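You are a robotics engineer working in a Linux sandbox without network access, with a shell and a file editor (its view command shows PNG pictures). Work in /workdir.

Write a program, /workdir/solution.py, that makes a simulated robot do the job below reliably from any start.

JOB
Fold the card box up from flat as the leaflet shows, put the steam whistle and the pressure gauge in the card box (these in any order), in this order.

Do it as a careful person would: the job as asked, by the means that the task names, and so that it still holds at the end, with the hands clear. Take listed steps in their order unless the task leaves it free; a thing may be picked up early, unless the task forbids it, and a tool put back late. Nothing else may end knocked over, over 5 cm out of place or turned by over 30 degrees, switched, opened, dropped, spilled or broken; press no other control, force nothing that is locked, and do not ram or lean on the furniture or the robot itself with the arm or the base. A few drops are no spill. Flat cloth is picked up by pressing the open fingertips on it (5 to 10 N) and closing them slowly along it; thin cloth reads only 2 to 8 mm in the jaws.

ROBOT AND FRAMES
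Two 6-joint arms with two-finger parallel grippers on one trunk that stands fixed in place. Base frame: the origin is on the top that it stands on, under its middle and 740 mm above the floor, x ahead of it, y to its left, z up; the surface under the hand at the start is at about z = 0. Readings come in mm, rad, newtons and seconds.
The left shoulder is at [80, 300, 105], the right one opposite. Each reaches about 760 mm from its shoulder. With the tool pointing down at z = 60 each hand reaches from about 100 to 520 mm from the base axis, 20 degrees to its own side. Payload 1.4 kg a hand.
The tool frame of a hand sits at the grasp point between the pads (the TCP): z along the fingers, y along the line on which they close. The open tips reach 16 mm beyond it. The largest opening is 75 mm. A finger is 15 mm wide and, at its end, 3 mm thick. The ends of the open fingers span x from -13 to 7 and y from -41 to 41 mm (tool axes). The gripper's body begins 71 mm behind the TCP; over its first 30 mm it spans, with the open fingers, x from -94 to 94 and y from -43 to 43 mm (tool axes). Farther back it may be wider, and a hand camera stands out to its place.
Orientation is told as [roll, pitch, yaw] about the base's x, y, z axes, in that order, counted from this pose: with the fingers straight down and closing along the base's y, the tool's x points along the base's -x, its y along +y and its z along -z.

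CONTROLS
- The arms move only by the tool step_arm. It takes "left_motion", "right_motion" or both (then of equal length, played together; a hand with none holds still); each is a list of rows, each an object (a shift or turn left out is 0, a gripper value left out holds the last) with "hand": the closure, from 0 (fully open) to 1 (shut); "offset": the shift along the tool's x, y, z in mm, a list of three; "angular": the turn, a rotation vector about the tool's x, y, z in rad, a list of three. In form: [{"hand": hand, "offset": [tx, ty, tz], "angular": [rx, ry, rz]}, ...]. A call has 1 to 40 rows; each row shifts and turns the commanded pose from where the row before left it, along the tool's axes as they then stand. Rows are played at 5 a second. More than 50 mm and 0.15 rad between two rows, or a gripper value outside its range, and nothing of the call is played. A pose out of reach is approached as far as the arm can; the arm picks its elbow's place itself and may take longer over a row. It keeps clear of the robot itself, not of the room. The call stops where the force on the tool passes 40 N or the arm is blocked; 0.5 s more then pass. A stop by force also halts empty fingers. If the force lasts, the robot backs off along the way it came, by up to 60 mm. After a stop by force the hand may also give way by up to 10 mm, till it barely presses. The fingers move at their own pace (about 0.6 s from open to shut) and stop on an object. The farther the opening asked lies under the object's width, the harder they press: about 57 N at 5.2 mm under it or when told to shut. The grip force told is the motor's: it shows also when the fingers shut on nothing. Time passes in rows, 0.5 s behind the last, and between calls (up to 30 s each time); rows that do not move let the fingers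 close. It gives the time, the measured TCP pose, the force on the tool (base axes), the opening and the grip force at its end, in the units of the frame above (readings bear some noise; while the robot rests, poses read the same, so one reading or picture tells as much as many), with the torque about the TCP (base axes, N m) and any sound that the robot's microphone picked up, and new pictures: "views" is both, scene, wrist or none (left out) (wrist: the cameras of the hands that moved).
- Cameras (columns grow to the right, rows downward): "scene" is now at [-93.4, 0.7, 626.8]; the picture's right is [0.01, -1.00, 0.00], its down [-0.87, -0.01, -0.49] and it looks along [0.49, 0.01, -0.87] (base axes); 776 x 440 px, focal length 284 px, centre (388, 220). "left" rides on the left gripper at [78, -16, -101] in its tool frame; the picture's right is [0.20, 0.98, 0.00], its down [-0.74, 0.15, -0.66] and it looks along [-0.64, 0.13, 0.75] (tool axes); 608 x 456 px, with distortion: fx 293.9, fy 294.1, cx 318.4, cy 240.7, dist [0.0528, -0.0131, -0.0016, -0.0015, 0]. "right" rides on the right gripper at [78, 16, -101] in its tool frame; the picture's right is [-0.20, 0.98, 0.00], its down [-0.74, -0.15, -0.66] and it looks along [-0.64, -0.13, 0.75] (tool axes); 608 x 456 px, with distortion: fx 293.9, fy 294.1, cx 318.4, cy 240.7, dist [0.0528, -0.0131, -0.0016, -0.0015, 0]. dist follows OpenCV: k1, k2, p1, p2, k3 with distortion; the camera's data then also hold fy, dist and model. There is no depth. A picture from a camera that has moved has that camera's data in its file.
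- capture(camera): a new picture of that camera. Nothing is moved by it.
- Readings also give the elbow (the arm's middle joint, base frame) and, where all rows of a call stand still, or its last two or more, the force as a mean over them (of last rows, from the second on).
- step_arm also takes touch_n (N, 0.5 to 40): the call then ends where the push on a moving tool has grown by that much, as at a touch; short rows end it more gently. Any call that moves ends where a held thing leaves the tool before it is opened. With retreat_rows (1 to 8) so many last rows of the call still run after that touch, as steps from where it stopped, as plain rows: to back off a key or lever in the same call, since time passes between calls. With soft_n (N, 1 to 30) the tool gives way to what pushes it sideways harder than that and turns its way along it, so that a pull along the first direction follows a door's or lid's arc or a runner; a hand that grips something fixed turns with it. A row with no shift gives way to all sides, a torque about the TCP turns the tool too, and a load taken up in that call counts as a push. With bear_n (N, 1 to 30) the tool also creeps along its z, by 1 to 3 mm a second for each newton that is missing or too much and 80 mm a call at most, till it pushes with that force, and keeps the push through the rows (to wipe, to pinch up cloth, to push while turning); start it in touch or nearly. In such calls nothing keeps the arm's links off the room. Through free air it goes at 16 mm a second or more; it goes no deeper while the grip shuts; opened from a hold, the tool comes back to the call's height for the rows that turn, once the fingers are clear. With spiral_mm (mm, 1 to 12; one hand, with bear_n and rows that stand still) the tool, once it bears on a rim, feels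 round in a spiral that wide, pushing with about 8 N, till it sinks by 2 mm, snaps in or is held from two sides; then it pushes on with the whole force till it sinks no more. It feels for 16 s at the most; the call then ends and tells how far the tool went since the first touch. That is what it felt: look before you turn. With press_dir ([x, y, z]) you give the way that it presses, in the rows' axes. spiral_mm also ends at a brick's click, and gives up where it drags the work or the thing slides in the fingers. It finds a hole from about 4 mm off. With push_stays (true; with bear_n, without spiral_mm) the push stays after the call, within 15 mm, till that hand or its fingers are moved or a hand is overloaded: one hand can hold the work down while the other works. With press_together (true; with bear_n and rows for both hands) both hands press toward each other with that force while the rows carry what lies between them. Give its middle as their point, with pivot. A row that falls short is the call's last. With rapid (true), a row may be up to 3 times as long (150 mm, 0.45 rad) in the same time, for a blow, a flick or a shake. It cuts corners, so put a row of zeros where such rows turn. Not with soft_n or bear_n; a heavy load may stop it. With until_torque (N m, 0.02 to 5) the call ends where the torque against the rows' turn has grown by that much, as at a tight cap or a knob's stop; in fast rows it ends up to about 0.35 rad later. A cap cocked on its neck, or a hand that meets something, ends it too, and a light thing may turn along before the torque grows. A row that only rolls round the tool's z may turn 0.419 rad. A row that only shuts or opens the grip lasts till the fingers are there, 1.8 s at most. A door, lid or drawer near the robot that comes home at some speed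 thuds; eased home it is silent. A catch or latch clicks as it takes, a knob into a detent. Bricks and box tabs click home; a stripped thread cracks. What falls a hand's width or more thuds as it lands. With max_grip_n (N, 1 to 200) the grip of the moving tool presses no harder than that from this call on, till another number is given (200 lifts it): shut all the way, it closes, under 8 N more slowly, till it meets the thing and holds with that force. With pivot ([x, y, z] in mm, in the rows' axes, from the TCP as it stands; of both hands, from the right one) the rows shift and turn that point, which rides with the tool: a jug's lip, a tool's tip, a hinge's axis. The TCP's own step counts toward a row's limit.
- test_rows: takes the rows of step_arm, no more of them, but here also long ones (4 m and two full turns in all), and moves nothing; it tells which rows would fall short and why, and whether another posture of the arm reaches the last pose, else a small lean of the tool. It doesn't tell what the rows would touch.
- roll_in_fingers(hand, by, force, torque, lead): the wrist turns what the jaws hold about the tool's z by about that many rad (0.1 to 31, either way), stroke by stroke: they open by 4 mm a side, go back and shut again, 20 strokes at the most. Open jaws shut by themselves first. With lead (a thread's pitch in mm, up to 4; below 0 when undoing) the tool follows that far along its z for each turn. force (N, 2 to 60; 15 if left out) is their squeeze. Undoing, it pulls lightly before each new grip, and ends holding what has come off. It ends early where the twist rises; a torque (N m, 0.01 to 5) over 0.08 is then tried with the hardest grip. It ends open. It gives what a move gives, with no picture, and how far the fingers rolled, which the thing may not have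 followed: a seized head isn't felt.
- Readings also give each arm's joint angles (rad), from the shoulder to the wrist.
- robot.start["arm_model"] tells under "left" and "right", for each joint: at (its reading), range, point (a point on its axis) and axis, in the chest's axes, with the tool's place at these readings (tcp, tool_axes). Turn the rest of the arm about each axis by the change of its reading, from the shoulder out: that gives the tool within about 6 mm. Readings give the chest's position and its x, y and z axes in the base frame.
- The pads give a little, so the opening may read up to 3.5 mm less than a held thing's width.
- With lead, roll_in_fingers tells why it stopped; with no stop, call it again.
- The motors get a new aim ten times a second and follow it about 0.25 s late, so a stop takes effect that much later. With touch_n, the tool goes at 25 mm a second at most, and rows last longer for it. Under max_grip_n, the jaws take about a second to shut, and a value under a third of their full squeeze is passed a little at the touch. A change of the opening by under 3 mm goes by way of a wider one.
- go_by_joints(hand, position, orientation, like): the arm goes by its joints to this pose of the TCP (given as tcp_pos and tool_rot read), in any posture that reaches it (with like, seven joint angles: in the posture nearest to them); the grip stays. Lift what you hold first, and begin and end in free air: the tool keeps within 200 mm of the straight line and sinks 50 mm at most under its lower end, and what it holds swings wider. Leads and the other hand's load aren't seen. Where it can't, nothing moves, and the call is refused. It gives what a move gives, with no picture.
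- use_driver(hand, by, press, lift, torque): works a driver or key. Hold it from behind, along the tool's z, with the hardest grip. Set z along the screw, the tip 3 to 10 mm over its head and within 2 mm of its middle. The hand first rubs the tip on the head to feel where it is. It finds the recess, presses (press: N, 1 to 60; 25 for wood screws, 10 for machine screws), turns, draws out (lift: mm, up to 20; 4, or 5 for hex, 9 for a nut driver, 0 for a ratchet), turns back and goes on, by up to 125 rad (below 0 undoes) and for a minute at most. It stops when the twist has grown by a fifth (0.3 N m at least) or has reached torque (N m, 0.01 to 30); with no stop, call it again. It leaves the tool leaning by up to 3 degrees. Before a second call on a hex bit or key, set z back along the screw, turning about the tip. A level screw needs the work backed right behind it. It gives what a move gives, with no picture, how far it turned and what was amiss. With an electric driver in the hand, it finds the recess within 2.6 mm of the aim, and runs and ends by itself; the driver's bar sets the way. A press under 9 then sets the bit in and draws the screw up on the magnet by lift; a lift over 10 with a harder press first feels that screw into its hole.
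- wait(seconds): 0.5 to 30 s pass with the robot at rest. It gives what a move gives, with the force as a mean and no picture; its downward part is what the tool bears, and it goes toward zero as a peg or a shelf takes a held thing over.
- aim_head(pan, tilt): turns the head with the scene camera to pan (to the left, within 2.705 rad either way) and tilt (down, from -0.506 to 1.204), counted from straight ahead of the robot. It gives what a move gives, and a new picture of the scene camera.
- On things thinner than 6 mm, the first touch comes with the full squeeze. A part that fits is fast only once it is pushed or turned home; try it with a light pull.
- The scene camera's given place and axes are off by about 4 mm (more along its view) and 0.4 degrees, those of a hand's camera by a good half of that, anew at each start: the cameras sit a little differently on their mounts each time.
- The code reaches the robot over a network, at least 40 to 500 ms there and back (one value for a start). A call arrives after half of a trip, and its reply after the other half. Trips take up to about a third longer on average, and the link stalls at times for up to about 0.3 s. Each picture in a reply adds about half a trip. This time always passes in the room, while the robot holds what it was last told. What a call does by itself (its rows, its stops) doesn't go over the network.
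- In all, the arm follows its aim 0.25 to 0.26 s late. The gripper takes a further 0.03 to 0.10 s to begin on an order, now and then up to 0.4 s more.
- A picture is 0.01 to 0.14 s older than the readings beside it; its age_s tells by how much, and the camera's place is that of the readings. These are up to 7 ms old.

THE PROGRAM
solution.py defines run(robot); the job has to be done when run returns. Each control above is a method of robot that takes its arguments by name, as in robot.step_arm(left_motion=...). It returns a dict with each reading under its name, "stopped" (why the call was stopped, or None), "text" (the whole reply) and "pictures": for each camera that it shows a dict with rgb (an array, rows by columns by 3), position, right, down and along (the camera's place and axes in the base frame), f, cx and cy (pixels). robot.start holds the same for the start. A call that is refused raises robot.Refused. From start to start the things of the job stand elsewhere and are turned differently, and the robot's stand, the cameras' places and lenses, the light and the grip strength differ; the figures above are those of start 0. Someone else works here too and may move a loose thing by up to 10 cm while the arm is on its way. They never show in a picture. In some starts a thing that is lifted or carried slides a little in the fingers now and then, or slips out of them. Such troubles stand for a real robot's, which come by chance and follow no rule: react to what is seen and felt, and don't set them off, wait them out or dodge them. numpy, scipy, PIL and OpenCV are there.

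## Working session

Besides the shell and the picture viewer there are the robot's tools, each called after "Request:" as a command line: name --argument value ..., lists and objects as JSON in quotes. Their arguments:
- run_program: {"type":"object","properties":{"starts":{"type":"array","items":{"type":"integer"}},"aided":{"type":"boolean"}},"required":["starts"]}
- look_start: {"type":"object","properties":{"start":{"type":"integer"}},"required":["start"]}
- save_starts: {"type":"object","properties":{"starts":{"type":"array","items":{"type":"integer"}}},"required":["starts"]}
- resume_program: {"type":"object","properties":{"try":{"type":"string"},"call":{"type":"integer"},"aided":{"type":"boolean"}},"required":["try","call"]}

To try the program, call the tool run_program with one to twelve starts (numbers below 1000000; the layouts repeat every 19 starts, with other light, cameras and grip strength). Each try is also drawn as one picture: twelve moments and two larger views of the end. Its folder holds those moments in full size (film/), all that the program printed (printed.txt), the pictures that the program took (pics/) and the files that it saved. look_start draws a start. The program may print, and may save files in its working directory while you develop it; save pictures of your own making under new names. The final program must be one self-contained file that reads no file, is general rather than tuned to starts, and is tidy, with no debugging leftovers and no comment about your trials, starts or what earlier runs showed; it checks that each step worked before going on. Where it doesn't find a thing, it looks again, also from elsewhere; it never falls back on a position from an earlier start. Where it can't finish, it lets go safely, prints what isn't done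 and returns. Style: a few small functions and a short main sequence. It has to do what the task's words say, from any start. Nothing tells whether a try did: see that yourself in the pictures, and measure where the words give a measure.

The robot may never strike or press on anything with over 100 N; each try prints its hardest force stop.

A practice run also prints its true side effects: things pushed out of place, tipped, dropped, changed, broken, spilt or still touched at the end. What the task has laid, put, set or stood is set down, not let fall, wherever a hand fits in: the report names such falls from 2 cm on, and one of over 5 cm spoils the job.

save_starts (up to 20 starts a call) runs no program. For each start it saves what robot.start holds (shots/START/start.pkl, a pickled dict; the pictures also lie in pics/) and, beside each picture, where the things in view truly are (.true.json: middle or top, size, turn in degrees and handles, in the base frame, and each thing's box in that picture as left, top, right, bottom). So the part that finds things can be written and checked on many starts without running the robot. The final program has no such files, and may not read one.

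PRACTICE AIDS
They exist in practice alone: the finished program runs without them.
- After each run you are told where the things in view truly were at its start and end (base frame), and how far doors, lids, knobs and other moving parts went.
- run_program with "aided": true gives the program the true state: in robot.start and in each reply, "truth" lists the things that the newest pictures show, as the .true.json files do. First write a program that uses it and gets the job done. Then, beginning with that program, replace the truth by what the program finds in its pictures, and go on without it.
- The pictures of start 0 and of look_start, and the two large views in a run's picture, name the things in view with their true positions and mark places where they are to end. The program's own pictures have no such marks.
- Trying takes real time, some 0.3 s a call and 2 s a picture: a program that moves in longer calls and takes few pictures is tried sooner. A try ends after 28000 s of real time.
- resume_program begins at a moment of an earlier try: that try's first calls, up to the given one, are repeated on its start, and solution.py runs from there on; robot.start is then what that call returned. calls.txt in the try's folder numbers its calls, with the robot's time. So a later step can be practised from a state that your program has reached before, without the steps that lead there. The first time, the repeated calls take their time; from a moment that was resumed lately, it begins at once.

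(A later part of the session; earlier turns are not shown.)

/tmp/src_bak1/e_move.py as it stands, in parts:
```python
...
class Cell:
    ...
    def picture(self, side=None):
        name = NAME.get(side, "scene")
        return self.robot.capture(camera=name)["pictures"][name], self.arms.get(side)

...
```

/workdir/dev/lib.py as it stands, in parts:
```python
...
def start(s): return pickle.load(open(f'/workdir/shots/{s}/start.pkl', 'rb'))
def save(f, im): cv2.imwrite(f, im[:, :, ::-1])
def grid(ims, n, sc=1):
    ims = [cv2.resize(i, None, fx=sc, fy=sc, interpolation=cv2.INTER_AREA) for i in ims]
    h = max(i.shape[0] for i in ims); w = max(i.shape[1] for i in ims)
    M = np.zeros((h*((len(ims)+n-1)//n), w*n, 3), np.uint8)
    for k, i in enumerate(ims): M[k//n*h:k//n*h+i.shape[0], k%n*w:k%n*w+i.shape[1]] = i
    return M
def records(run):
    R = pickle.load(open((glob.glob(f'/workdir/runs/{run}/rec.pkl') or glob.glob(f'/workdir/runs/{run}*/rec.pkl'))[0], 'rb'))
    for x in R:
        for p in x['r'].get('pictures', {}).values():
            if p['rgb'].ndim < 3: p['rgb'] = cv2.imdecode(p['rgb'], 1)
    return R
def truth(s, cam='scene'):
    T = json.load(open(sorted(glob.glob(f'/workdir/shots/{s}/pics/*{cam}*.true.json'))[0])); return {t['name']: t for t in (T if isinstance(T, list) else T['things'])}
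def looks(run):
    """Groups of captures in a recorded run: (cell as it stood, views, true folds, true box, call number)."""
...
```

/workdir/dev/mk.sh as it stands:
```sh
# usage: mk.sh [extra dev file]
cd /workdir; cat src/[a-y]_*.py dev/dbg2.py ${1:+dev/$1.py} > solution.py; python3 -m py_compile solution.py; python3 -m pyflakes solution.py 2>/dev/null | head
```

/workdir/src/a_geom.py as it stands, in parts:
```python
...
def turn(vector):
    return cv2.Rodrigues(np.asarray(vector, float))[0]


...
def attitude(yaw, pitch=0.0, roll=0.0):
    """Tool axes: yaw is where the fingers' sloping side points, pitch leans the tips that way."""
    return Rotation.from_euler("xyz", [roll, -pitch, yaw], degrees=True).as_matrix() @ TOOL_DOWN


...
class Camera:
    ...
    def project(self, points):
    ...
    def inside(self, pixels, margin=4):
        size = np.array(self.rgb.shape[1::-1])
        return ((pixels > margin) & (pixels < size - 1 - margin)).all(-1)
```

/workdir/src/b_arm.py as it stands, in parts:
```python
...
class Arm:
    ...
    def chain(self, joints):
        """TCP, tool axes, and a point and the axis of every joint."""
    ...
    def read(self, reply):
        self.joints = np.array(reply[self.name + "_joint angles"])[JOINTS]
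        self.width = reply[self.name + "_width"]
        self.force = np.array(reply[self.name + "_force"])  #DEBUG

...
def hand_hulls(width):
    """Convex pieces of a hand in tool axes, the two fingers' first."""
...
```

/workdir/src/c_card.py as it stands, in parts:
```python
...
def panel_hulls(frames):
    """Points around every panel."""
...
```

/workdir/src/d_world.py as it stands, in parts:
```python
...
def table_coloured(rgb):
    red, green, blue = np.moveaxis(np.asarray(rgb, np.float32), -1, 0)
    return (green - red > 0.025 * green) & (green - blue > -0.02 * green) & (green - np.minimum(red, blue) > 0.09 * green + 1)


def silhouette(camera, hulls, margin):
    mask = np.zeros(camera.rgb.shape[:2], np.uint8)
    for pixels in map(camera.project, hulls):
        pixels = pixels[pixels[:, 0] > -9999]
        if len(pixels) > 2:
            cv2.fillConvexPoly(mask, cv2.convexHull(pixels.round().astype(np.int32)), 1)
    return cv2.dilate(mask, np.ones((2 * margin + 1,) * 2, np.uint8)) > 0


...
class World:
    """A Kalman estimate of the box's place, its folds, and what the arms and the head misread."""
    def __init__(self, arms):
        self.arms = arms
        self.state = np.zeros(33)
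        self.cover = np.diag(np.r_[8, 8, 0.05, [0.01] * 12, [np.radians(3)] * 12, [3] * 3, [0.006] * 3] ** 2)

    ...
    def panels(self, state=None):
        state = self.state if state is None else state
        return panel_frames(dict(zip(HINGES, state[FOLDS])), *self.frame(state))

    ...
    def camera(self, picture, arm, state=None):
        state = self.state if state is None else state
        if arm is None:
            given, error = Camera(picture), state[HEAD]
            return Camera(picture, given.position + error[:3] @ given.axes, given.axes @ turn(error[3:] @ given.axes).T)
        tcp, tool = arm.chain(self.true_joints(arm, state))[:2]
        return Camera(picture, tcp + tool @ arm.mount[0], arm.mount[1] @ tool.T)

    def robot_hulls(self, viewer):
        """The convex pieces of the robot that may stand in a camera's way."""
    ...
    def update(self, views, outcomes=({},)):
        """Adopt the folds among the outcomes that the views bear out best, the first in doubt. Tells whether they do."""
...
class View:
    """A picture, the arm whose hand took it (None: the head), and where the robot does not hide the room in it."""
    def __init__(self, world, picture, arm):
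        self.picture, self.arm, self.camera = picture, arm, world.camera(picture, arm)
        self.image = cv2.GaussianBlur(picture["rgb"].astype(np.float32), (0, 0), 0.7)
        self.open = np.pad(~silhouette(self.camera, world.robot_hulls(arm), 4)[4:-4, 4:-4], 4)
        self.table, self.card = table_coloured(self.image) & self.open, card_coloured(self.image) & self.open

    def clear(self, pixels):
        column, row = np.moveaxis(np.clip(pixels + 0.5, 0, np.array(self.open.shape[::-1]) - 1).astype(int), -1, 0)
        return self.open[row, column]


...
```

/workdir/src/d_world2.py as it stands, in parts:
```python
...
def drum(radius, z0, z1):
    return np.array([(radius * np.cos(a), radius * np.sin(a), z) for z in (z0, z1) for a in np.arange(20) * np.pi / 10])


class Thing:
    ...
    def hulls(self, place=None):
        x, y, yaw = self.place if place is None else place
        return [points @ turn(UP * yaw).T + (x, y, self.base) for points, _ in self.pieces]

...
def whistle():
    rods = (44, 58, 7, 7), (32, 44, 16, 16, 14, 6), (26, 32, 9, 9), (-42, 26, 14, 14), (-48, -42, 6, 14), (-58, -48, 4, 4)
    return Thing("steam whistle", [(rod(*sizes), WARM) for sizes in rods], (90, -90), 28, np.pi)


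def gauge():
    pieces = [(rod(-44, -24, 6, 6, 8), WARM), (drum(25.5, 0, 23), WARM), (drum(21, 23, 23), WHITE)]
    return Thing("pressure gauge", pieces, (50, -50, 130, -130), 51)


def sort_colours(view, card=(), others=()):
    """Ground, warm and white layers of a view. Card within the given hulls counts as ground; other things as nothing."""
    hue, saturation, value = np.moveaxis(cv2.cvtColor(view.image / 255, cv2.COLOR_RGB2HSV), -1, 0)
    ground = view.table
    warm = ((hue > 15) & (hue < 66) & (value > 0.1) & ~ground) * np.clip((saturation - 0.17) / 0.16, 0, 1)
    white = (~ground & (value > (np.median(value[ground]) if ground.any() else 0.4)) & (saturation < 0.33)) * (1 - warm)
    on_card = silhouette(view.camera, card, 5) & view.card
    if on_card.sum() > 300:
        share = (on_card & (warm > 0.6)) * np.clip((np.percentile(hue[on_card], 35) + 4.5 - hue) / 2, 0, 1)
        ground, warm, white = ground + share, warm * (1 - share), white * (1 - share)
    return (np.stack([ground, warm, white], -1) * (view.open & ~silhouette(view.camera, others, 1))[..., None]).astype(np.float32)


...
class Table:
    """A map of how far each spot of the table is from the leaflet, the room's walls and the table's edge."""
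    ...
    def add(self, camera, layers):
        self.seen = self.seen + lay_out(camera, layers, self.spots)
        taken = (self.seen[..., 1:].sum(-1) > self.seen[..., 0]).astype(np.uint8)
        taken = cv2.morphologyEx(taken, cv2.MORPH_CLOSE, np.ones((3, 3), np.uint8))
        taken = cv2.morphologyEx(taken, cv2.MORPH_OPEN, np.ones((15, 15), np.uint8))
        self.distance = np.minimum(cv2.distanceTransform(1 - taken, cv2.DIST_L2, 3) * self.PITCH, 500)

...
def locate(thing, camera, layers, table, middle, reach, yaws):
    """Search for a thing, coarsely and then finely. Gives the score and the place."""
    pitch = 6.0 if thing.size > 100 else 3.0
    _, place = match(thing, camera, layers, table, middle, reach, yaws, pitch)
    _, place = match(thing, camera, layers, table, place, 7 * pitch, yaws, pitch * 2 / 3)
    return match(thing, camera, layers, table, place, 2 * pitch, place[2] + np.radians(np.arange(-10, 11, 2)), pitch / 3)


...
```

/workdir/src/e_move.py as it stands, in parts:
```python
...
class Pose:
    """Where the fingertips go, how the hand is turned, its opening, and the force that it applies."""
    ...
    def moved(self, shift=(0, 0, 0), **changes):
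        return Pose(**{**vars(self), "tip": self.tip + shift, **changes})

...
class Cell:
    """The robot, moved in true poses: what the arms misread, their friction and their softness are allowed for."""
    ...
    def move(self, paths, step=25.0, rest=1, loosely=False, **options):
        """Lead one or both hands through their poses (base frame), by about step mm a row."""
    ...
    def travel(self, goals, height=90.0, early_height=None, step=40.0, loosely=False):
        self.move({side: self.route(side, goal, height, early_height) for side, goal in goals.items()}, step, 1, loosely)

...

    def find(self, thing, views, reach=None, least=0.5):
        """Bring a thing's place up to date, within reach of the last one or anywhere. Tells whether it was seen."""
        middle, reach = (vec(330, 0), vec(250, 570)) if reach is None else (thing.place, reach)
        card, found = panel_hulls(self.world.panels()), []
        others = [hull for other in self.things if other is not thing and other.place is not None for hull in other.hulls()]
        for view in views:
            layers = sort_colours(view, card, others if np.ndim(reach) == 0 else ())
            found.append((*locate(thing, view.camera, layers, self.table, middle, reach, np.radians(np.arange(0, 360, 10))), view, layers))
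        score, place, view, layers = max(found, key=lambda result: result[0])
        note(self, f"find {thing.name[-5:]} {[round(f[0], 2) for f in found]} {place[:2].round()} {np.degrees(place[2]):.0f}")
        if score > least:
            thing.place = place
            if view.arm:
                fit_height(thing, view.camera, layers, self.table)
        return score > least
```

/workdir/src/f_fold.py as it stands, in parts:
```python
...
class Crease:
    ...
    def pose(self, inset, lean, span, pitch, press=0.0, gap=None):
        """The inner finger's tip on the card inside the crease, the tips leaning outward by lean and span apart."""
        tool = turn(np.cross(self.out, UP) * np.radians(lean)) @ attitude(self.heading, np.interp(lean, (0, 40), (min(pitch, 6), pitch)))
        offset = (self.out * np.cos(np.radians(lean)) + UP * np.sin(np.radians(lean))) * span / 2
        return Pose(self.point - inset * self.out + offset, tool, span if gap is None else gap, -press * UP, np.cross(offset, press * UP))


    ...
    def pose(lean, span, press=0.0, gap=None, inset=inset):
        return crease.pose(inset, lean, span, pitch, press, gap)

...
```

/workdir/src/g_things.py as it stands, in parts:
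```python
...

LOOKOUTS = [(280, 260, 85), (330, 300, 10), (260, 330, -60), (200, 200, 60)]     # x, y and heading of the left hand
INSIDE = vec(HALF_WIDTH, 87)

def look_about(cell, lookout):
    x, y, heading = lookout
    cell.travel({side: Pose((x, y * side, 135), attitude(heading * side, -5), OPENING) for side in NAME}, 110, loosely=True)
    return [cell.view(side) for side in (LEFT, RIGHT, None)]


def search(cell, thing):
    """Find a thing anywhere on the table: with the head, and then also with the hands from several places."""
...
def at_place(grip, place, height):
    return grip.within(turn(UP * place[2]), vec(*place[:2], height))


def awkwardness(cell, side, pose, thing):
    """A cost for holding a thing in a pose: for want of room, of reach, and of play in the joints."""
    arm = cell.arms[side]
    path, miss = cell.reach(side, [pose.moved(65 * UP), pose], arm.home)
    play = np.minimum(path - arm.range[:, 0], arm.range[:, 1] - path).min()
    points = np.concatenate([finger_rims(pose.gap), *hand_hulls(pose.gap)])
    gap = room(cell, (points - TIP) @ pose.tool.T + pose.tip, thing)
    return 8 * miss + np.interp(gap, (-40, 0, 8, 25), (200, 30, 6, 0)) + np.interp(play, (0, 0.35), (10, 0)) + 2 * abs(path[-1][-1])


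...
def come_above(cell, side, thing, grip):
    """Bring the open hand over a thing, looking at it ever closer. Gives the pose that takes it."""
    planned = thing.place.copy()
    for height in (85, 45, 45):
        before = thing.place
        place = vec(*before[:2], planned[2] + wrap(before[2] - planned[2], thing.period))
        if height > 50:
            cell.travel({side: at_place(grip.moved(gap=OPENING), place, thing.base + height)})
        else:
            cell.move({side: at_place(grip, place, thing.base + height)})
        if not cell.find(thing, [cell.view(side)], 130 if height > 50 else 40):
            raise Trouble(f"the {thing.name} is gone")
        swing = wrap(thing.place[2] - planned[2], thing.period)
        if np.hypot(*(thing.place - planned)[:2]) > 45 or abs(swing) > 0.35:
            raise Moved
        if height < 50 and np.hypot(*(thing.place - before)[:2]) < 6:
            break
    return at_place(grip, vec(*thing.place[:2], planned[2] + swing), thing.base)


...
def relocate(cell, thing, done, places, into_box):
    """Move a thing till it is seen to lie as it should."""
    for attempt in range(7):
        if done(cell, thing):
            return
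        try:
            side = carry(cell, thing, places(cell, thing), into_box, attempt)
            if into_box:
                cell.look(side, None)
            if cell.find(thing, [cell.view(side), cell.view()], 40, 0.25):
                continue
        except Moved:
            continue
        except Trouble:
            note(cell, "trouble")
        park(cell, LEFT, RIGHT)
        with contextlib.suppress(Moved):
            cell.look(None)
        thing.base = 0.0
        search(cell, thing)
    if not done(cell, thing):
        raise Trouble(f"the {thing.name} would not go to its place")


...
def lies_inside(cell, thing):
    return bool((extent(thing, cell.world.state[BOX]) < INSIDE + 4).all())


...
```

```bash
cd /workdir; cat > /tmp/v6.py <<'E'
exec(open('/workdir/dev/lib.py').read())
ims=[]
def crop(im,c,r): 
    x,y=np.clip(np.round(c).astype(int),r,np.array(im.shape[1::-1])-r); return cv2.resize(im[y-r:y+r,x-r:x+r],(300,300),interpolation=cv2.INTER_CUBIC)
for run,nn,k,pt,r in (('046_start48',2,0,(402,-398,12),30),('046_start48',6,1,(402,-398,12),80),('046_start48',6,2,(402,-398,12),30),('046_start44',6,0,(164,412,14),200),('046_start44',6,2,(164,412,14),60),('046_start44',67,0,(215,134,14),200),('046_start43',400,0,(381,-365,12),90),('046_start43',403,0,(381,-365,12),90),('046_start43',406,0,(381,-365,12),90)):
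    for w,views,f,b,n in looks(run):
        if n==nn:
            v=views[k if nn!=2 else 2]; c=v.camera.project(vec(*pt))
            if nn<10: 
                st=[x for x in records(run) if x['n']>9][0]['state']; w.state[:3]=st[:3]
            L=(sort_colours(v,panel_hulls(w.panels()))[...,[1,0,2]]*255).astype(np.uint8)
            ims+=[crop(v.picture['rgb'],c,r),crop(L,c,r)]
save('/tmp/a.png',grid(ims,6,1))
E
python3 /tmp/v6.py
```

```text
(no output)
```

View /tmp/a.png

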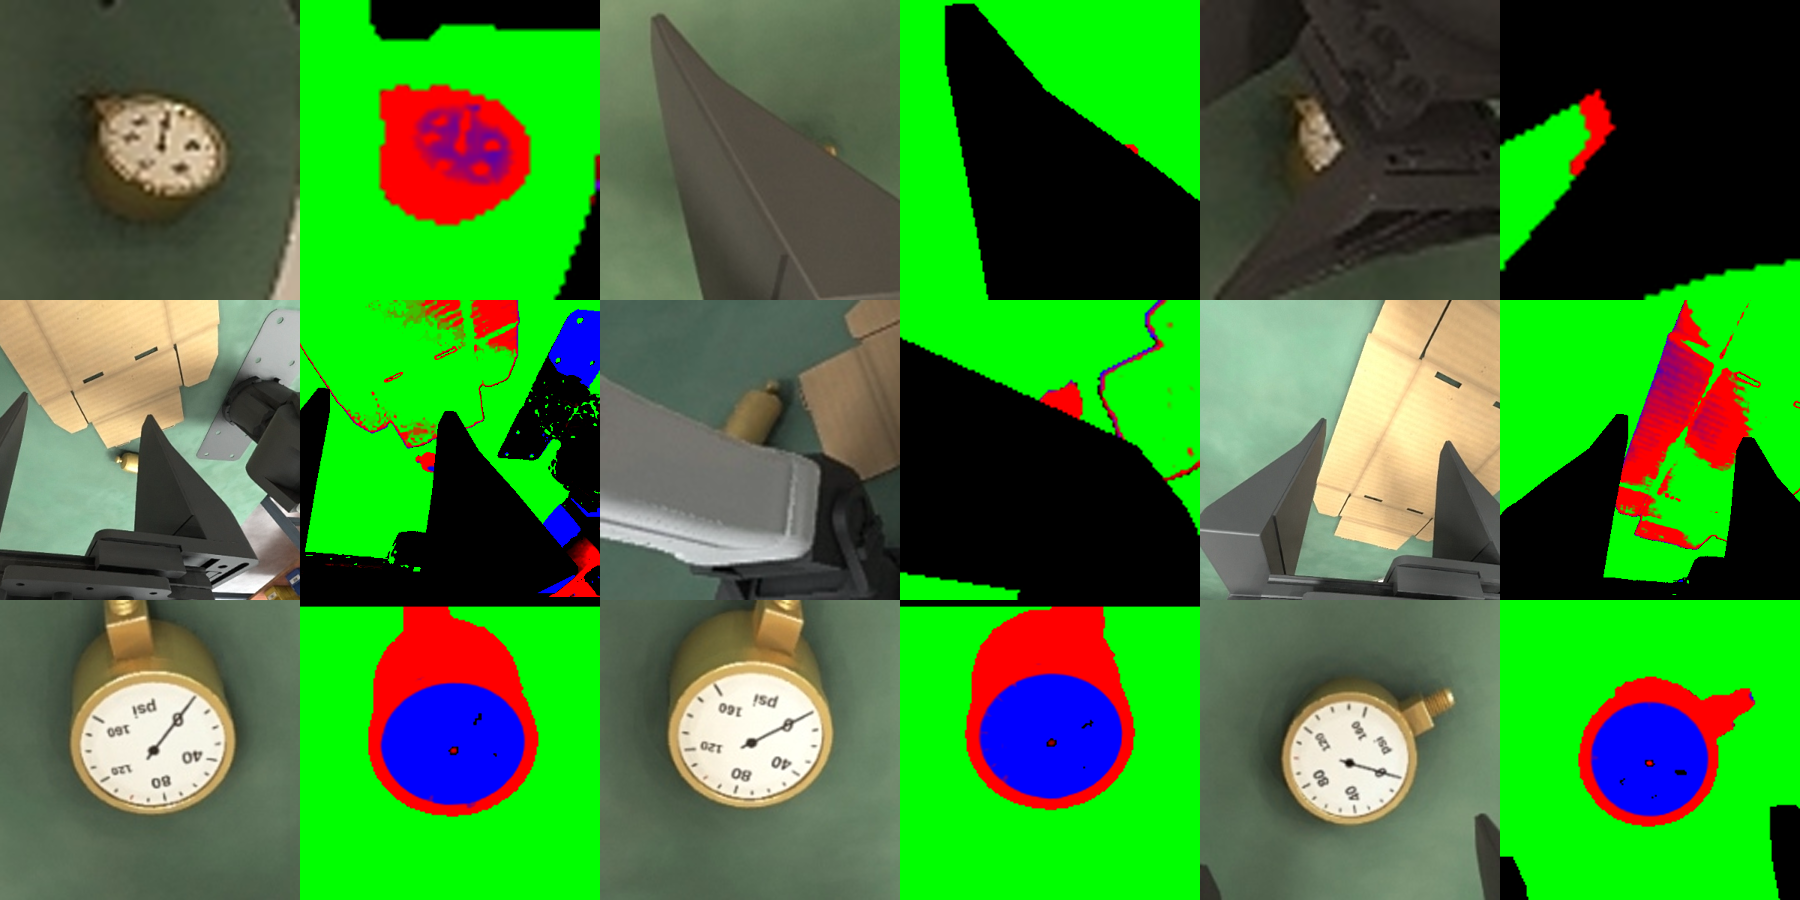

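```bash
cd /workdir; cat > /tmp/v7.py <<'E'
exec(open('/workdir/dev/lib.py').read())
rows=[]
def sat(c): return (c.max()-c.min())/c.max()
def one(tag,w,v,g,b):
    robot=~np.pad(v.open[6:-6,6:-6],6,constant_values=True)&~table_coloured(v.image)&(v.image.max(-1)<245)&(v.image.max(-1)>25)
    px=v.image[robot]; cast=np.median(px/px[:,1:2],0)
    def col(points):
        p=v.camera.project(points); ok=v.camera.inside(p)&v.clear(p)
        if ok.mean()<0.7: return None
        return v.image[p[ok,1].round().astype(int),p[ok,0].round().astype(int)]
    c=col(drum(12,23,23)+(g[0],g[1],0)) if v.arm is None else None
    k=col(drum(40,3,3)+(b[0],b[1],0))
    s=f'{tag} {cast[0]:.2f} {cast[2]:.2f}'
    if c is not None: c=c[c.sum(1)>=np.median(c.sum(1))].mean(0); s+=f' dial {sat(c):.2f}>{sat(c/cast):.2f}'
    if k is not None: k=np.median(k,0); s+=f' card {sat(k):.2f}>{sat(k/cast):.2f}'
    rows.append(s)
for s in list(range(38))+[48]:
    if s==48:
        w,views,f,b,n=looks('046_start48')[0]; one(s,w,views[2],(400,-398),(266,-48)); continue
    S=start(s); T=truth(s); arms={k:Arm(S,k) for k in NAME}; w=World(arms)
    if 'pressure gauge' not in T: continue
    t=T['pressure gauge']; g=t['centre'][:2]+(turn(UP*np.radians(t['yaw']))@[0,9.5,0])[:2]
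    one(s,w,View(w,S['pictures']['scene'],None),g,T['card box']['centre'])
for i in range(0,len(rows),3): print(' | '.join(r.ljust(44) for r in rows[i:i+3]))
E
python3 /tmp/v7.py; sed -n '4,16p' runs/046_start50/log.txt | sed 's/ box=[^ ]*//' | cut -c1-190; cat /tmp/fd.py
```

```text
0 0.98 1.01 dial 0.05>0.08 card 0.38>0.40    | 1 1.04 0.93 card 0.45>0.39                   | 2 1.03 0.96 dial 0.13>0.07 card 0.45>0.41   
3 1.05 0.99 dial 0.11>0.06 card 0.43>0.40    | 4 1.00 0.98 dial 0.09>0.07 card 0.42>0.40    | 5 1.02 0.95 dial 0.15>0.09 card 0.45>0.41   
6 1.07 0.91 dial 0.21>0.08 card 0.50>0.42    | 7 1.03 0.93 dial 0.10>0.01 card 0.45>0.39    | 8 1.02 1.01 dial 0.07>0.06 card 0.39>0.39   
9 1.05 0.95 dial 0.12>0.03 card 0.46>0.40    | 10 1.07 0.95 dial 0.16>0.06 card 0.46>0.39   | 11 0.97 1.04 dial 0.01>0.05 card 0.35>0.39  
12 1.03 0.96 dial 0.15>0.08 card 0.44>0.40   | 13 1.00 0.95 dial 0.10>0.05 card 0.42>0.39   | 14 1.01 0.96 dial 0.10>0.05 card 0.41>0.38  
15 1.05 0.98 dial 0.12>0.06 card 0.43>0.39   | 16 1.03 0.92 dial 0.16>0.07 card 0.45>0.39   | 17 1.05 0.90 dial 0.15>0.02 card 0.48>0.39  
18 1.03 1.01 dial 0.07>0.06 card 0.40>0.40   | 19 1.07 0.97 dial 0.14>0.04 card 0.45>0.39   | 20 1.02 0.96 card 0.43>0.40                 
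21 1.08 0.91 dial 0.22>0.07 card 0.50>0.40   | 22 1.04 0.95 dial 0.12>0.04 card 0.45>0.40   | 23 1.01 0.94 dial 0.13>0.07 card 0.45>0.40  
24 1.00 0.96 dial 0.13>0.09 card 0.43>0.40   | 25 1.02 0.95 dial 0.12>0.05 card 0.45>0.41   | 26 1.06 0.89 dial 0.19>0.03 card 0.49>0.39  
27 1.09 0.86 dial 0.22>0.01 card 0.51>0.38   | 28 1.10 0.93 dial 0.16>0.02 card 0.49>0.40   | 29 1.06 0.90 dial 0.19>0.05 card 0.48>0.39  
30 0.95 1.02 dial 0.03>0.06 card 0.34>0.39   | 31 1.06 0.94 dial 0.18>0.07 card 0.45>0.38   | 32 1.02 0.93 dial 0.07>0.03 card 0.45>0.39  
33 1.03 0.99 dial 0.09>0.05 card 0.42>0.40   | 34 1.00 1.01 dial 0.04>0.06 card 0.39>0.40   | 35 1.08 0.93 dial 0.19>0.05 card 0.48>0.39  
36 0.98 0.96 dial 0.09>0.07 card 0.42>0.41   | 37 1.03 0.91 dial 0.15>0.05 card 0.46>0.39   | 48 1.11 0.87 dial 0.26>0.06 card 0.52>0.39  
[free surveyed 262] 9s #8 |  W=347,215,14,-134,0 G=471,-187,12,-78,0 ERR 
[plan 11 left h90 p15 g75 [320.  340.    4.7]] 9s #8 |  W=347,215,14,-134,0 G=471,-187,12,-78,0
[find istle [0.78] [346. 223.] 38] 32s #10 |  W=347,215,14,-134,0 G=471,-187,12,-78,0
[find istle [0.88] [351. 217.] 38] 36s #12 |  W=347,215,14,-134,0 G=471,-187,12,-78,0
[felt 4.7 at 6] 44s #16 | l (77,260,-1) e(-1,-2,11) F(-1,2,11) w=75 |  W=347,215,14,-134,0 G=471,-187,12,-78,0
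[gripped] 49s #17 | l (80,258,4) e(1,-3,2) F(0,0,-1) w=27 |  W=346,215,14,-134,0 G=471,-187,12,-78,0
[STOP stopped in row 4 (left hand): the held thing left the tool; the comman] 51s #18 | l (78,258,28) e(-1,-2,1) F(-0,-0,-0) w=0 |  W=340,215,14,-134,0 G=471,-187,12,-78,0
[TROUBLE Trouble('stopped in row 4 (left hand): the held thing left the tool; t pick_up>move>play] 51s #18 |  W=340,215,14,-134,0 G=471,-187,12,-78,0
[TROUBLE Trouble('stopped in row 4 (left hand): the held thing left the tool; t carry>pick_up>move] 57s #21 |  W=340,215,14,-134,0 G=471,-187,12,-78,0
[find istle [0.84] [344. 206.] 46] 66s #26 |  W=340,215,14,-134,0 G=471,-187,12,-78,0
[plan 11 left h-90 p15 g75 [320.  340.    1.6]] 66s #26 |  W=340,215,14,-134,0 G=471,-187,12,-78,0
[find istle [0.75] [342. 221.] 38] 74s #28 |  W=340,215,14,-134,0 G=471,-187,12,-78,0
[find istle [0.89] [345. 218.] 38] 77s #30 |  W=340,215,14,-134,0 G=471,-187,12,-78,0
exec(open('/workdir/dev/lib.py').read())
import sys
ims=[]
for s in map(int,sys.argv[2:]):
    S=start(s); T=truth(s); arms={k:Arm(S,k) for k in NAME}
    for a in arms.values(): a.read(S); measure_mount(a,S['pictures'][a.name])
    w=World(arms); v=View(w,S['pictures']['scene'],None); cam=v.camera; t0=time.time(); tb=Table()
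    out=f'{s:2d}'
    b=Thing('box',[(h,WARM) for h in panel_hulls(panel_frames({}))]); sc,b.place=locate(b,cam,sort_colours(v),tb,vec(320,0),vec(240,400),np.radians(np.arange(-90,90,10))); t=T['card box']
    w.assume(BOX,b.place,vec(8,8,.05)); ok=w.update([v]); 
    out+=f" box {sc:.2f} {ok} {w.state[0]-t['centre'][0]:.0f},{w.state[1]-t['centre'][1]:.0f},{wrap(np.degrees(w.state[2])-t['yaw']-90,180):.0f}"
    L=sort_colours(v,b.hulls()); tb.add(cam,L)
    foot=min(p[0] for p in tb.spots[(tb.distance==0)&(np.abs(tb.spots[...,1])<200)&(tb.spots[...,0]>200)])
    out+=f' foot {foot}'
    im=np.dstack([(tb.distance==0)*255,np.clip(tb.seen[...,0],0,1)*160,np.clip(tb.seen[...,1:].sum(-1),0,1)*255]).astype(np.uint8)[::-1,::-1]; ims.append(im)
    for th in (whistle(),gauge()):
        sc,th.place=locate(th,cam,L,tb,vec(320,0),vec(240,560),np.radians(np.arange(0,360,10))); t=T.get(th.name)
        c=th.place[:2]+(turn(UP*th.place[2])@vec(0,-9.5*(th.width>30),0))[:2]
        out+=f" | {th.name[-5:]} {sc:.2f} "+(f"{c[0]-t['centre'][0]:.0f},{c[1]-t['centre'][1]:.0f},{wrap(np.degrees(th.place[2])-t['yaw'],360):.0f}" if t else f'{c.round()}')
    print(out, f'{time.time()-t0:.1f}s',flush=True)
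save(sys.argv[1],grid(ims,5))
```

```bash
cd /workdir; cat > dev/sub.py <<'E'
def sub(f, a, b):
    f='/workdir/src/'+f if '/' not in f else f
    s=open(f).read(); assert s.count(a)==1, (f, a, s.count(a)); open(f,'w').write(s.replace(a,b))
def between(f, a, b, new):
    f='/workdir/src/'+f; s=open(f).read(); i=s.index(a); j=s.index(b,i); open(f,'w').write(s[:i]+new+s[j:])
E
python3 - <<'E'
exec(open('/workdir/dev/sub.py').read())
f='d_world.py'
sub(f,'''        self.arms = arms
        self.state = np.zeros(33)''','''        self.arms, self.gains = arms, {}
        self.state = np.zeros(33)''')
sub(f,'''        self.image = cv2.GaussianBlur(picture["rgb"].astype(np.float32), (0, 0), 0.7)
        self.open = np.pad(~silhouette(self.camera, world.robot_hulls(arm), 4)[4:-4, 4:-4], 4)
''','''        image = cv2.GaussianBlur(picture["rgb"].astype(np.float32), (0, 0), 0.7)
        robot = silhouette(self.camera, world.robot_hulls(arm), 4)
        if arm not in world.gains:
            world.gains[arm] = white_balance(image[robot])
        self.image, self.open = np.minimum(image * world.gains[arm], 255), np.pad(~robot[4:-4, 4:-4], 4)
''')
sub(f,'''def silhouette(camera''','''def white_balance(pixels):
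    """The gains that undo a camera's colour cast, from pixels that mostly show the grey robot."""
    grey = pixels[~table_coloured(pixels) & (pixels.max(1) > 25) & (pixels.max(1) < 245)]
    cast = np.clip(np.median(grey / grey[:, 1:2], 0), 0.8, 1.2) if len(grey) else np.ones(3)
    return (cast.max() / cast).astype(np.float32)


def silhouette(camera''')
f='d_world2.py'
sub(f,'''def sort_colours(view, card=(), others=()):
    """Ground, warm and white layers of a view. Card within the given hulls counts as ground; other things as nothing."""''','''def sort_colours(view, card=(), others=(), yellower=25.0):
    """Ground, warm and white layers of a view. Card in the given hulls is ground, unless its hue is yellower by so much."""''')
sub(f,"35) + 4.5 - hue)","35) + yellower - hue)")
f='e_move.py'
between(f,"    def find(self, thing, views","        if score > least:",'''    def find(self, thing, views, reach=None, least=0.5):
        """Bring a thing's place up to date, within reach of the last one or anywhere. Tells whether it was seen."""
        near, card, found = reach is not None, panel_hulls(self.world.panels()), []
        middle, reach = (thing.place, reach) if near else (vec(330, 0), vec(250, 570))
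        others = [hull for other in self.things if near and other is not thing and other.place is not None for hull in other.hulls()]
        for view in views:
            layers = sort_colours(view, card, others, 4.5 if near or min(map(self.world.fold, ENDS)) > 45 else 25)
            found.append((*locate(thing, view.camera, layers, self.table, middle, reach, np.radians(np.arange(0, 360, 10))), view, layers))
        score, place, view, layers = max(found, key=lambda result: result[0])
        if near:
            unturned = locate(thing, view.camera, layers, self.table, place, 6, middle[2:])
            place = unturned[1] if unturned[0] > score - 0.015 else place
        note(self, f"find {thing.name[-5:]} {[round(f[0], 2) for f in found]} {place[:2].round()} {np.degrees(place[2]):.0f}")
''')
f='g_things.py'
sub(f,'''        if height > 50:
            cell.travel({side: at_place(grip.moved(gap=OPENING), place, thing.base + height)})
        else:
            cell.move({side: at_place(grip, place, thing.base + height)})
''','''        if height > 50:
            cell.travel({side: drawn_back(at_place(grip.moved(gap=OPENING), place, thing.base), height)})
        else:
            cell.move({side: drawn_back(at_place(grip, place, thing.base), height)})
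''')
sub(f,'''def awkwardness(''','''def drawn_back(pose, height):
    """A pose moved back along its fingers till it is higher by so much."""
    return pose.moved(pose.tool[:, 2] * height / pose.tool[2, 2])


def awkwardness(''')
sub(f,"[pose.moved(65 * UP), pose], arm.home)","[drawn_back(pose, 75), pose], arm.home)")
sub(f,"< INSIDE + 4).all())","< INSIDE + 15).all())")
sub(f,"    for attempt in range(7):\n        if done","    for attempt in range(10):\n        if done")
E
cat > /tmp/v8.py <<'E'
# replay all finds / box looks of recorded runs with the present code
exec(open('/workdir/dev/lib.py').read())
import sys
def note(c,t,*a): c.out.append(t[5:])
for run in sys.argv[1:]:
    L=looks(run); gains={}; R=records(run); byn={x['n']:x for x in R}; casts={}
    for w,views,f,b,n in L:
        for v in views:
            k=v.arm.side if v.arm else None; gains.setdefault(k,w.gains[v.arm]); casts.setdefault(k,[]).append(w.gains[v.arm]/w.gains[v.arm][1])
    print(run,' '.join(f'{k}:{(gains[k]/gains[k][1])[[0,2]]} med{np.median(casts[k],0)[[0,2]]}' for k in gains))
    bad=0; tot=np.zeros(3); cnt=0
    for w,views,f,b,n in L[3::4]:
        up=byn[n+len(views)-1].get('updates')
        if not up: continue
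        res=[]
        for g in (0,1):
            w.gains={a:(gains[k] if g else np.ones(3,np.float32)) for k,a in [(None,None),*w.arms.items()]}
            V=[View(w,v.picture,v.arm) for v in views]; s0=w.state.copy(),w.cover.copy()
            ok=w.update(V,up[0][1][:1]); t=w.trials[0]; res.append((t[4],t[5],t[6])); w.state,w.cover=s0
        tot=tot+np.array(res); cnt+=1
    print('   raw/balanced',(tot/cnt).round().tolist())
E
(python3 /tmp/v8.py 046_start38 046_start46 046_start48 & python3 /tmp/v8.py 046_start51 046_start50 045_start11; wait) 2>&1 | grep -v Warn
```

```text
  print('   raw/balanced',(tot/cnt).round().tolist())
046_start38 1:[0.94 1.11] med[0.94 1.12] -1:[1.   1.09] med[1.   1.14] None:[0.97 1.08] med[0.98 1.07]
   raw/balanced [[242.0, 50.0, 74.0], [242.0, 51.0, 84.0]]
046_start46 1:[1.06 1.01] med[1.05 1.02] -1:[0.98 1.03] med[0.97 1.09] None:[1.01 1.  ] med[1.01 1.  ]
   raw/balanced [[285.0, 43.0, 73.0], [282.0, 46.0, 65.0]]
046_start48 1:[0.96 1.14] med[0.95 1.14] -1:[0.94 1.17] med[0.93 1.16] None:[0.9  1.15] med[0.9  1.15]
   raw/balanced [nan, nan, nan]
046_start51 1:[1.   1.03] med[1.   1.03] -1:[0.93 1.04] med[0.92 1.08] None:[1.01 1.01] med[1.01 1.  ]
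   raw/balanced [[259.0, 63.0, 37.0], [248.0, 71.0, 54.0]]
046_start50 1:[0.97 1.05] med[0.98 1.05] -1:[0.98 1.08] med[0.97 1.12] None:[0.98 1.04] med[0.98 1.04]
   raw/balanced [[186.0, 47.0, 58.0], [186.0, 48.0, 52.0]]
045_start11 1:[0.97 1.  ] med[0.95 1.02] -1:[1. 1.] med[0.98 1.  ] None:[1.03 0.96] med[1.04 0.96]
   raw/balanced [[270.0, 58.0, 27.0], [270.0, 59.0, 40.0]]
```

```bash
cd /workdir; python3 - <<'E'
exec(open('/workdir/dev/sub.py').read())
f='d_world.py'
between(f,"        image = cv2.GaussianBlur(picture","        self.table, self.card",'''        self.image = cv2.GaussianBlur(picture["rgb"].astype(np.float32), (0, 0), 0.7)
        robot = silhouette(self.camera, world.robot_hulls(arm), 4)
        if arm not in world.casts:
            world.casts[arm] = colour_cast(self.image[robot])
        self.cast, self.open = world.casts[arm], np.pad(~robot[4:-4, 4:-4], 4)
''')
between(f,"def white_balance","def silhouette",'''def colour_cast(pixels):
    """A camera's gain for each colour, from pixels that mostly show the grey robot."""
    grey = pixels[~table_coloured(pixels) & (pixels.max(1) > 25) & (pixels.max(1) < 245)]
    cast = np.clip(np.median(grey / grey[:, 1:2], 0), 0.8, 1.2) if len(grey) else np.ones(3)
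    return (cast / cast.max()).astype(np.float32)


''')
sub(f,"self.arms, self.gains = arms, {}","self.arms, self.casts = arms, {}")
sub('d_world2.py',"cv2.cvtColor(view.image / 255, cv2.COLOR_RGB2HSV)","cv2.cvtColor(np.minimum(view.image / view.cast / 255, 1), cv2.COLOR_RGB2HSV)")
E
cat > /tmp/v9.py <<'E'
# replay the finds of recorded runs with the present code
exec(open('/workdir/dev/lib.py').read())
import sys
def note(c,t,*a): c.out=t[5:]
for run in sys.argv[1:]:
    L=looks(run); casts={}; R=records(run); byn={x['n']:x for x in R}; print(run)
    for w,views,f,b,n in L:
        for v in views: v.cast=casts.setdefault(v.arm and v.arm.side,v.cast)
    c=Cell.__new__(Cell); c.table=Table(); c.things=(whistle(),gauge()); w0=L[1][0]; w0.state[:3]=byn[9]['state'][:3]
    for v in (L[0][1][-1],L[1][1][-1]): c.table.add(v.camera,sort_colours(v,panel_hulls(w0.panels())))
    lines=[l for l in open(f'/workdir/runs/{run}/log.txt') if l.startswith('[find ')]; seen=set()
    for l in lines:
        n=int(re.search(r'#(\d+)',l)[1]); th=c.things['gauge' in l[:12]]
        if (n,th.name) in seen or len(seen)>int(os.environ.get('N',30)): continue
        seen.add((n,th.name))
        g=[x for x in L if x[4]<=n][-1]; c.world=g[0]; c.world.state=byn[min(n+1,len(R))]['state']; views=g[1]
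        if n==8: views=L[0][1][-1:]+views
        for t,(p,b) in zip(c.things,byn[n]['things']): t.place,t.base=p,b
        near=th.place is not None and (len(views)==2 or len(views)==1 and views[0].arm)
        if os.environ.get('FAR') and near: continue
        c.find(th,views,(40 if len(views)==2 else 130) if near else None)
        print('  ',n,'near' if near else 'any ',l[6:l.index('] ',l.rindex('.]')+3)][6:],' => ',c.out,' T',re.search(('G' if 'gauge' in l[:12] else 'W')+r'=\S+|$',l)[0])
E
(N=4 python3 /tmp/v9.py 046_start48 046_start44 > /tmp/o1 & N=20 python3 /tmp/v9.py 046_start41 > /tmp/o2; wait; cat /tmp/o1 /tmp/o2) 2>&1 | cut -c1-170
```

```text
046_start48
   8 any  [0.78, 0.87, 0.23, 0.74] [407. 259.] 314  =>  istle [0.77, 0.85, 0.09, 0.69] [409. 261.] 134  T W=401,269,14,136,0
   8 any  [0.49, 0.38, 0.44, 0.13] [ 400. -398.] 112  =>  gauge [0.72, 0.36, 0.38, 0.12] [ 401. -398.] 112  T G=406,-393,12,114,0
   9 any  [0.09] [ 431. -404.] 224  =>  gauge [0.08] [ 393. -390.] 102  T G=406,-393,12,114,0
   13 any  [0.38, 0.44, 0.13] [  93. -215.] 312  =>  gauge [0.36, 0.38, 0.11] [  93. -215.] 314  T G=406,-393,12,114,0
   17 any  [0.08, 0.3, 0.44] [ 397. -396.] 112  =>  gauge [0.1, 0.28, 0.66] [ 396. -395.] 106  T G=406,-393,12,114,0
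046_start44
   8 any  [0.25, 0.43, 0.09, 0.16] [183. 200.] 222  =>  istle [0.25, 0.18, 0.09, 0.16] [167. 421.] 82  T W=164,412,14,78,0
   9 any  [0.13] [159. 412.] 82  =>  istle [0.13] [160. 411.] 84  T W=164,412,14,78,0
   13 any  [0.42, 0.09, 0.14] [213. 198.] 76  =>  istle [0.18, 0.09, 0.13] [163. 419.] 248  T W=164,412,14,78,0
   17 any  [0.13, 0.08, 0.1] [199. 373.] 250  =>  istle [0.09, 0.08, 0.1] [478. 350.] 120  T W=164,412,14,78,0
   21 any  [0.58, 0.09, 0.11] [188. 193.] 30  =>  istle [0.09, 0.09, 0.1] [160. 415.] 78  T W=164,412,14,78,0
046_start41
   8 any  [0.72, 0.75, 0.09, 0.76] [270. 339.] 222  =>  istle [0.66, 0.68, 0.09, 0.71] [270. 339.] 222  T W=263,331,14,-137,0
   8 any  [0.81, 0.37, 0.84, 0.81] [ 300. -251.] 150  =>  gauge [0.72, 0.38, 0.82, 0.72] [ 301. -251.] 150  T G=306,-239,12,147,0
   10 near [0.86] [ 304. -248.] 150  =>  gauge [0.83] [ 305. -248.] 150  T G=306,-239,12,147,0
   12 near [0.86] [ 304. -247.] 150  =>  gauge [0.84] [ 304. -248.] 150  T G=306,-239,12,147,0
   33 near [0.85, 0.74] [ 322. -342.] 136  =>  gauge [0.82, 0.68] [ 322. -343.] 139  T G=326,-331,12,133,0
   431 any  [0.78] [261. 333.] 222  =>  istle [0.73] [261. 333.] 222  T W=263,331,14,-137,0
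   433 near [0.91] [259. 338.] 222  =>  istle [0.89] [259. 338.] 222  T W=263,331,14,-137,0
   435 near [0.91] [259. 338.] 222  =>  istle [0.89] [259. 338.] 223  T W=263,331,14,-137,0
   460 near [0.77, 0.33] [227. -13.] 182  =>  istle [0.72, 0.29] [227. -14.] 182  T W=229,-14,17,-177,0
   461 any  [0.8] [ 313. -336.] 132  =>  gauge [0.72] [ 313. -337.] 132  T G=326,-331,12,133,0
   464 near [0.84] [ 309. -335.] 126  =>  gauge [0.81] [ 309. -336.] 128  T G=326,-331,12,133,0
   466 near [0.85] [ 311. -334.] 84  =>  gauge [0.82] [ 312. -335.] 127  T G=326,-331,12,133,0
   470 near [0.86] [ 311. -334.] 132  =>  gauge [0.83] [ 311. -334.] 132  T G=326,-331,12,133,0
   473 near [0.86] [ 312. -336.] 128  =>  gauge [0.83] [ 313. -336.] 131  T G=326,-331,12,133,0
   475 near [0.86] [ 311. -336.] 128  =>  gauge [0.81] [ 312. -336.] 128  T G=326,-331,12,133,0
   496 near [0.63, 0.2] [279.  -2.] 100  =>  gauge [0.65, 0.16] [279.  -2.] 161  T G=289,2,14,161,0
   498 near [0.75] [280.  -0.] 162  =>  gauge [0.74] [280.  -0.] 160  T G=289,2,14,161,0
```

```bash
cd /workdir; python3 - <<'E'
exec(open('/workdir/dev/sub.py').read())
sub('d_world2.py',"np.clip((saturation - 0.17) / 0.16, 0, 1)","np.clip((saturation - 0.13) / 0.12, 0, 1)")
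E
cat > /tmp/cov.py <<'E'
exec(open('/workdir/dev/lib.py').read())
import itertools
class R: start=start(0)
c=Cell(R); w=c.world; arm=c.arms[LEFT]; S=R.start
P=np.array([(x,y,14) for x in range(90,541,30) for y in range(-30,541,30) if np.hypot(x-80,y-300)>105 and np.hypot(x,y)>130 and np.hypot(x-80,y-300)<480],float)
ring=np.array([(0,0,0)]+[(38*np.cos(a),38*np.sin(a),0) for a in np.arange(8)*np.pi/4])
def seen(pic,a):
    cam=w.camera(pic,a); hulls=w.robot_hulls(a)
    if a:
        tcp,tool,pts,_=a.chain(a.joints); cube=42*np.r_[np.eye(3),-np.eye(3)]
        hulls=hulls+[np.r_[p+cube,q+cube] for p,q in zip(pts[:2],pts[1:3])]+hand_hulls(75)[4:5]*0+[hand_hulls(75)[4]@tool.T+tcp]
    m=silhouette(cam,hulls,4); px=cam.project(P[:,None]+ring); ok=cam.inside(px); px=np.clip(px,0,np.array(m.shape[::-1])-1).astype(int)
    v=P-cam.position; steep=-v[:,2]/np.linalg.norm(v,axis=1)>0.55
    return ((ok&~m[px[...,1],px[...,0]]).mean(1)>0.85)&steep
def cover(x,y,z,h,p):
    for s in NAME:
        path,miss=c.reach(s,[Pose((x,y*s,z),attitude(h*s,p))],c.arms[s].home); c.arms[s].joints=path[0]
        play=np.minimum(path[0]-c.arms[s].range[:,0],c.arms[s].range[:,1]-path[0]).min()
        if miss>1 or play<0.12: return None
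    return seen(S['pictures']['left'],arm).astype(int)+seen(S['pictures']['scene'],None)
first=seen(S['pictures']['scene'],None).astype(int)
C={k:v for k in itertools.product((200,240,280,330),(140,200,260,330,400),(135,190),(-60,-30,0,30,60,85,115,145),(-5,-20)) if (v:=cover(*k)) is not None}
print(len(C),len(P),first.sum())
tot=first+cover(280,260,135,85,-5); print('old', (tot>0).sum(), [((tot:=tot+cover(x,y,135,h,-5))>0).sum() for x,y,h in LOOKOUTS[1:] if cover(x,y,135,h,-5) is not None])
tot=first+cover(280,260,135,85,-5)
for i in range(5):
    k=max(C,key=lambda k:((C[k]>0)*0.2**tot).sum()); tot=tot+C[k]; print(k,(tot>0).sum(),(tot>1).sum())
print(P[tot==0][:,:2].tolist())
E
python3 /tmp/cov.py; sh dev/mk.sh; python3 dev/dry.py 6
```

```text
28 270 178
6 88 lines; 246 calls 18 s
   [plan 15 left h-90 p0 g75 [320.  460.    0.8]] 2s #8 
   [plan 17 right h130 p0 g75 [ 320.  -340.     3.9]] 16s #26 
   [plan 27 left h-90 p0 g75 [288.   0.   0.]] 211s #226 
   [plan 30 right h50 p15 g75 [237.    0.   -0.4]] 227s #247 Traceback (most recent call last):
  File "/tmp/cov.py", line 24, in <module>
    tot=first+cover(280,260,135,85,-5); print('old', (tot>0).sum(), [((tot:=tot+cover(x,y,135,h,-5))>0).sum() for x,y,h in LOOKOUTS[1:] if cover(x,y,135,h,-5) is not None])
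        ~~~~~^~~~~~~~~~~~~~~~~~~~~~~~~
TypeError: unsupported operand type(s) for +: 'int' and 'NoneType'
```

```bash
cd /workdir; sed -i 's/if miss>1 or play<0.12: return None/if miss>9: return None/; s/(135,190),/(110,135,170),/; s/(-5,-20))/(-5,))/' /tmp/cov.py; python3 /tmp/cov.py
```

```text
429 270 178
old 212 [np.int64(232), np.int64(236), np.int64(240)]
(200, 400, 170, 85, -5) 267 216
(200, 400, 135, 30, -5) 270 262
(240, 400, 170, 30, -5) 270 268
(330, 330, 170, 145, -5) 270 270
(240, 400, 170, 85, -5) 270 270
[]
```

```bash
cd /workdir; python3 - <<'E'
exec(open('/workdir/dev/sub.py').read())
f='g_things.py'
between(f,"LOOKOUTS =","INSIDE =",'''# x, y, z and heading of the left hand; the right hand mirrors it
LOOKOUTS = [(280, 260, 135, 85), (200, 400, 170, 85), (200, 400, 135, 30), (330, 300, 135, 10), (260, 330, 135, -60)]
''')
sub(f,"    x, y, heading = lookout\n","    x, y, z, heading = lookout\n")
sub(f,"Pose((x, y * side, 135), attitude","Pose((x, y * side, z), attitude")
E
sh dev/mk.sh; python3 dev/dry.py 4
```

```text
4 83 lines; 238 calls 16 s
   [plan 10 left h90 p0 g75 [320.  340.    4.7]] 2s #8 
   [plan 25 left h90 p15 g75 [288.    1.5   3.2]] 203s #214 
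   [plan 28 right h-130 p15 g75 [237.   -1.4   2.8]] 219s #235 
```

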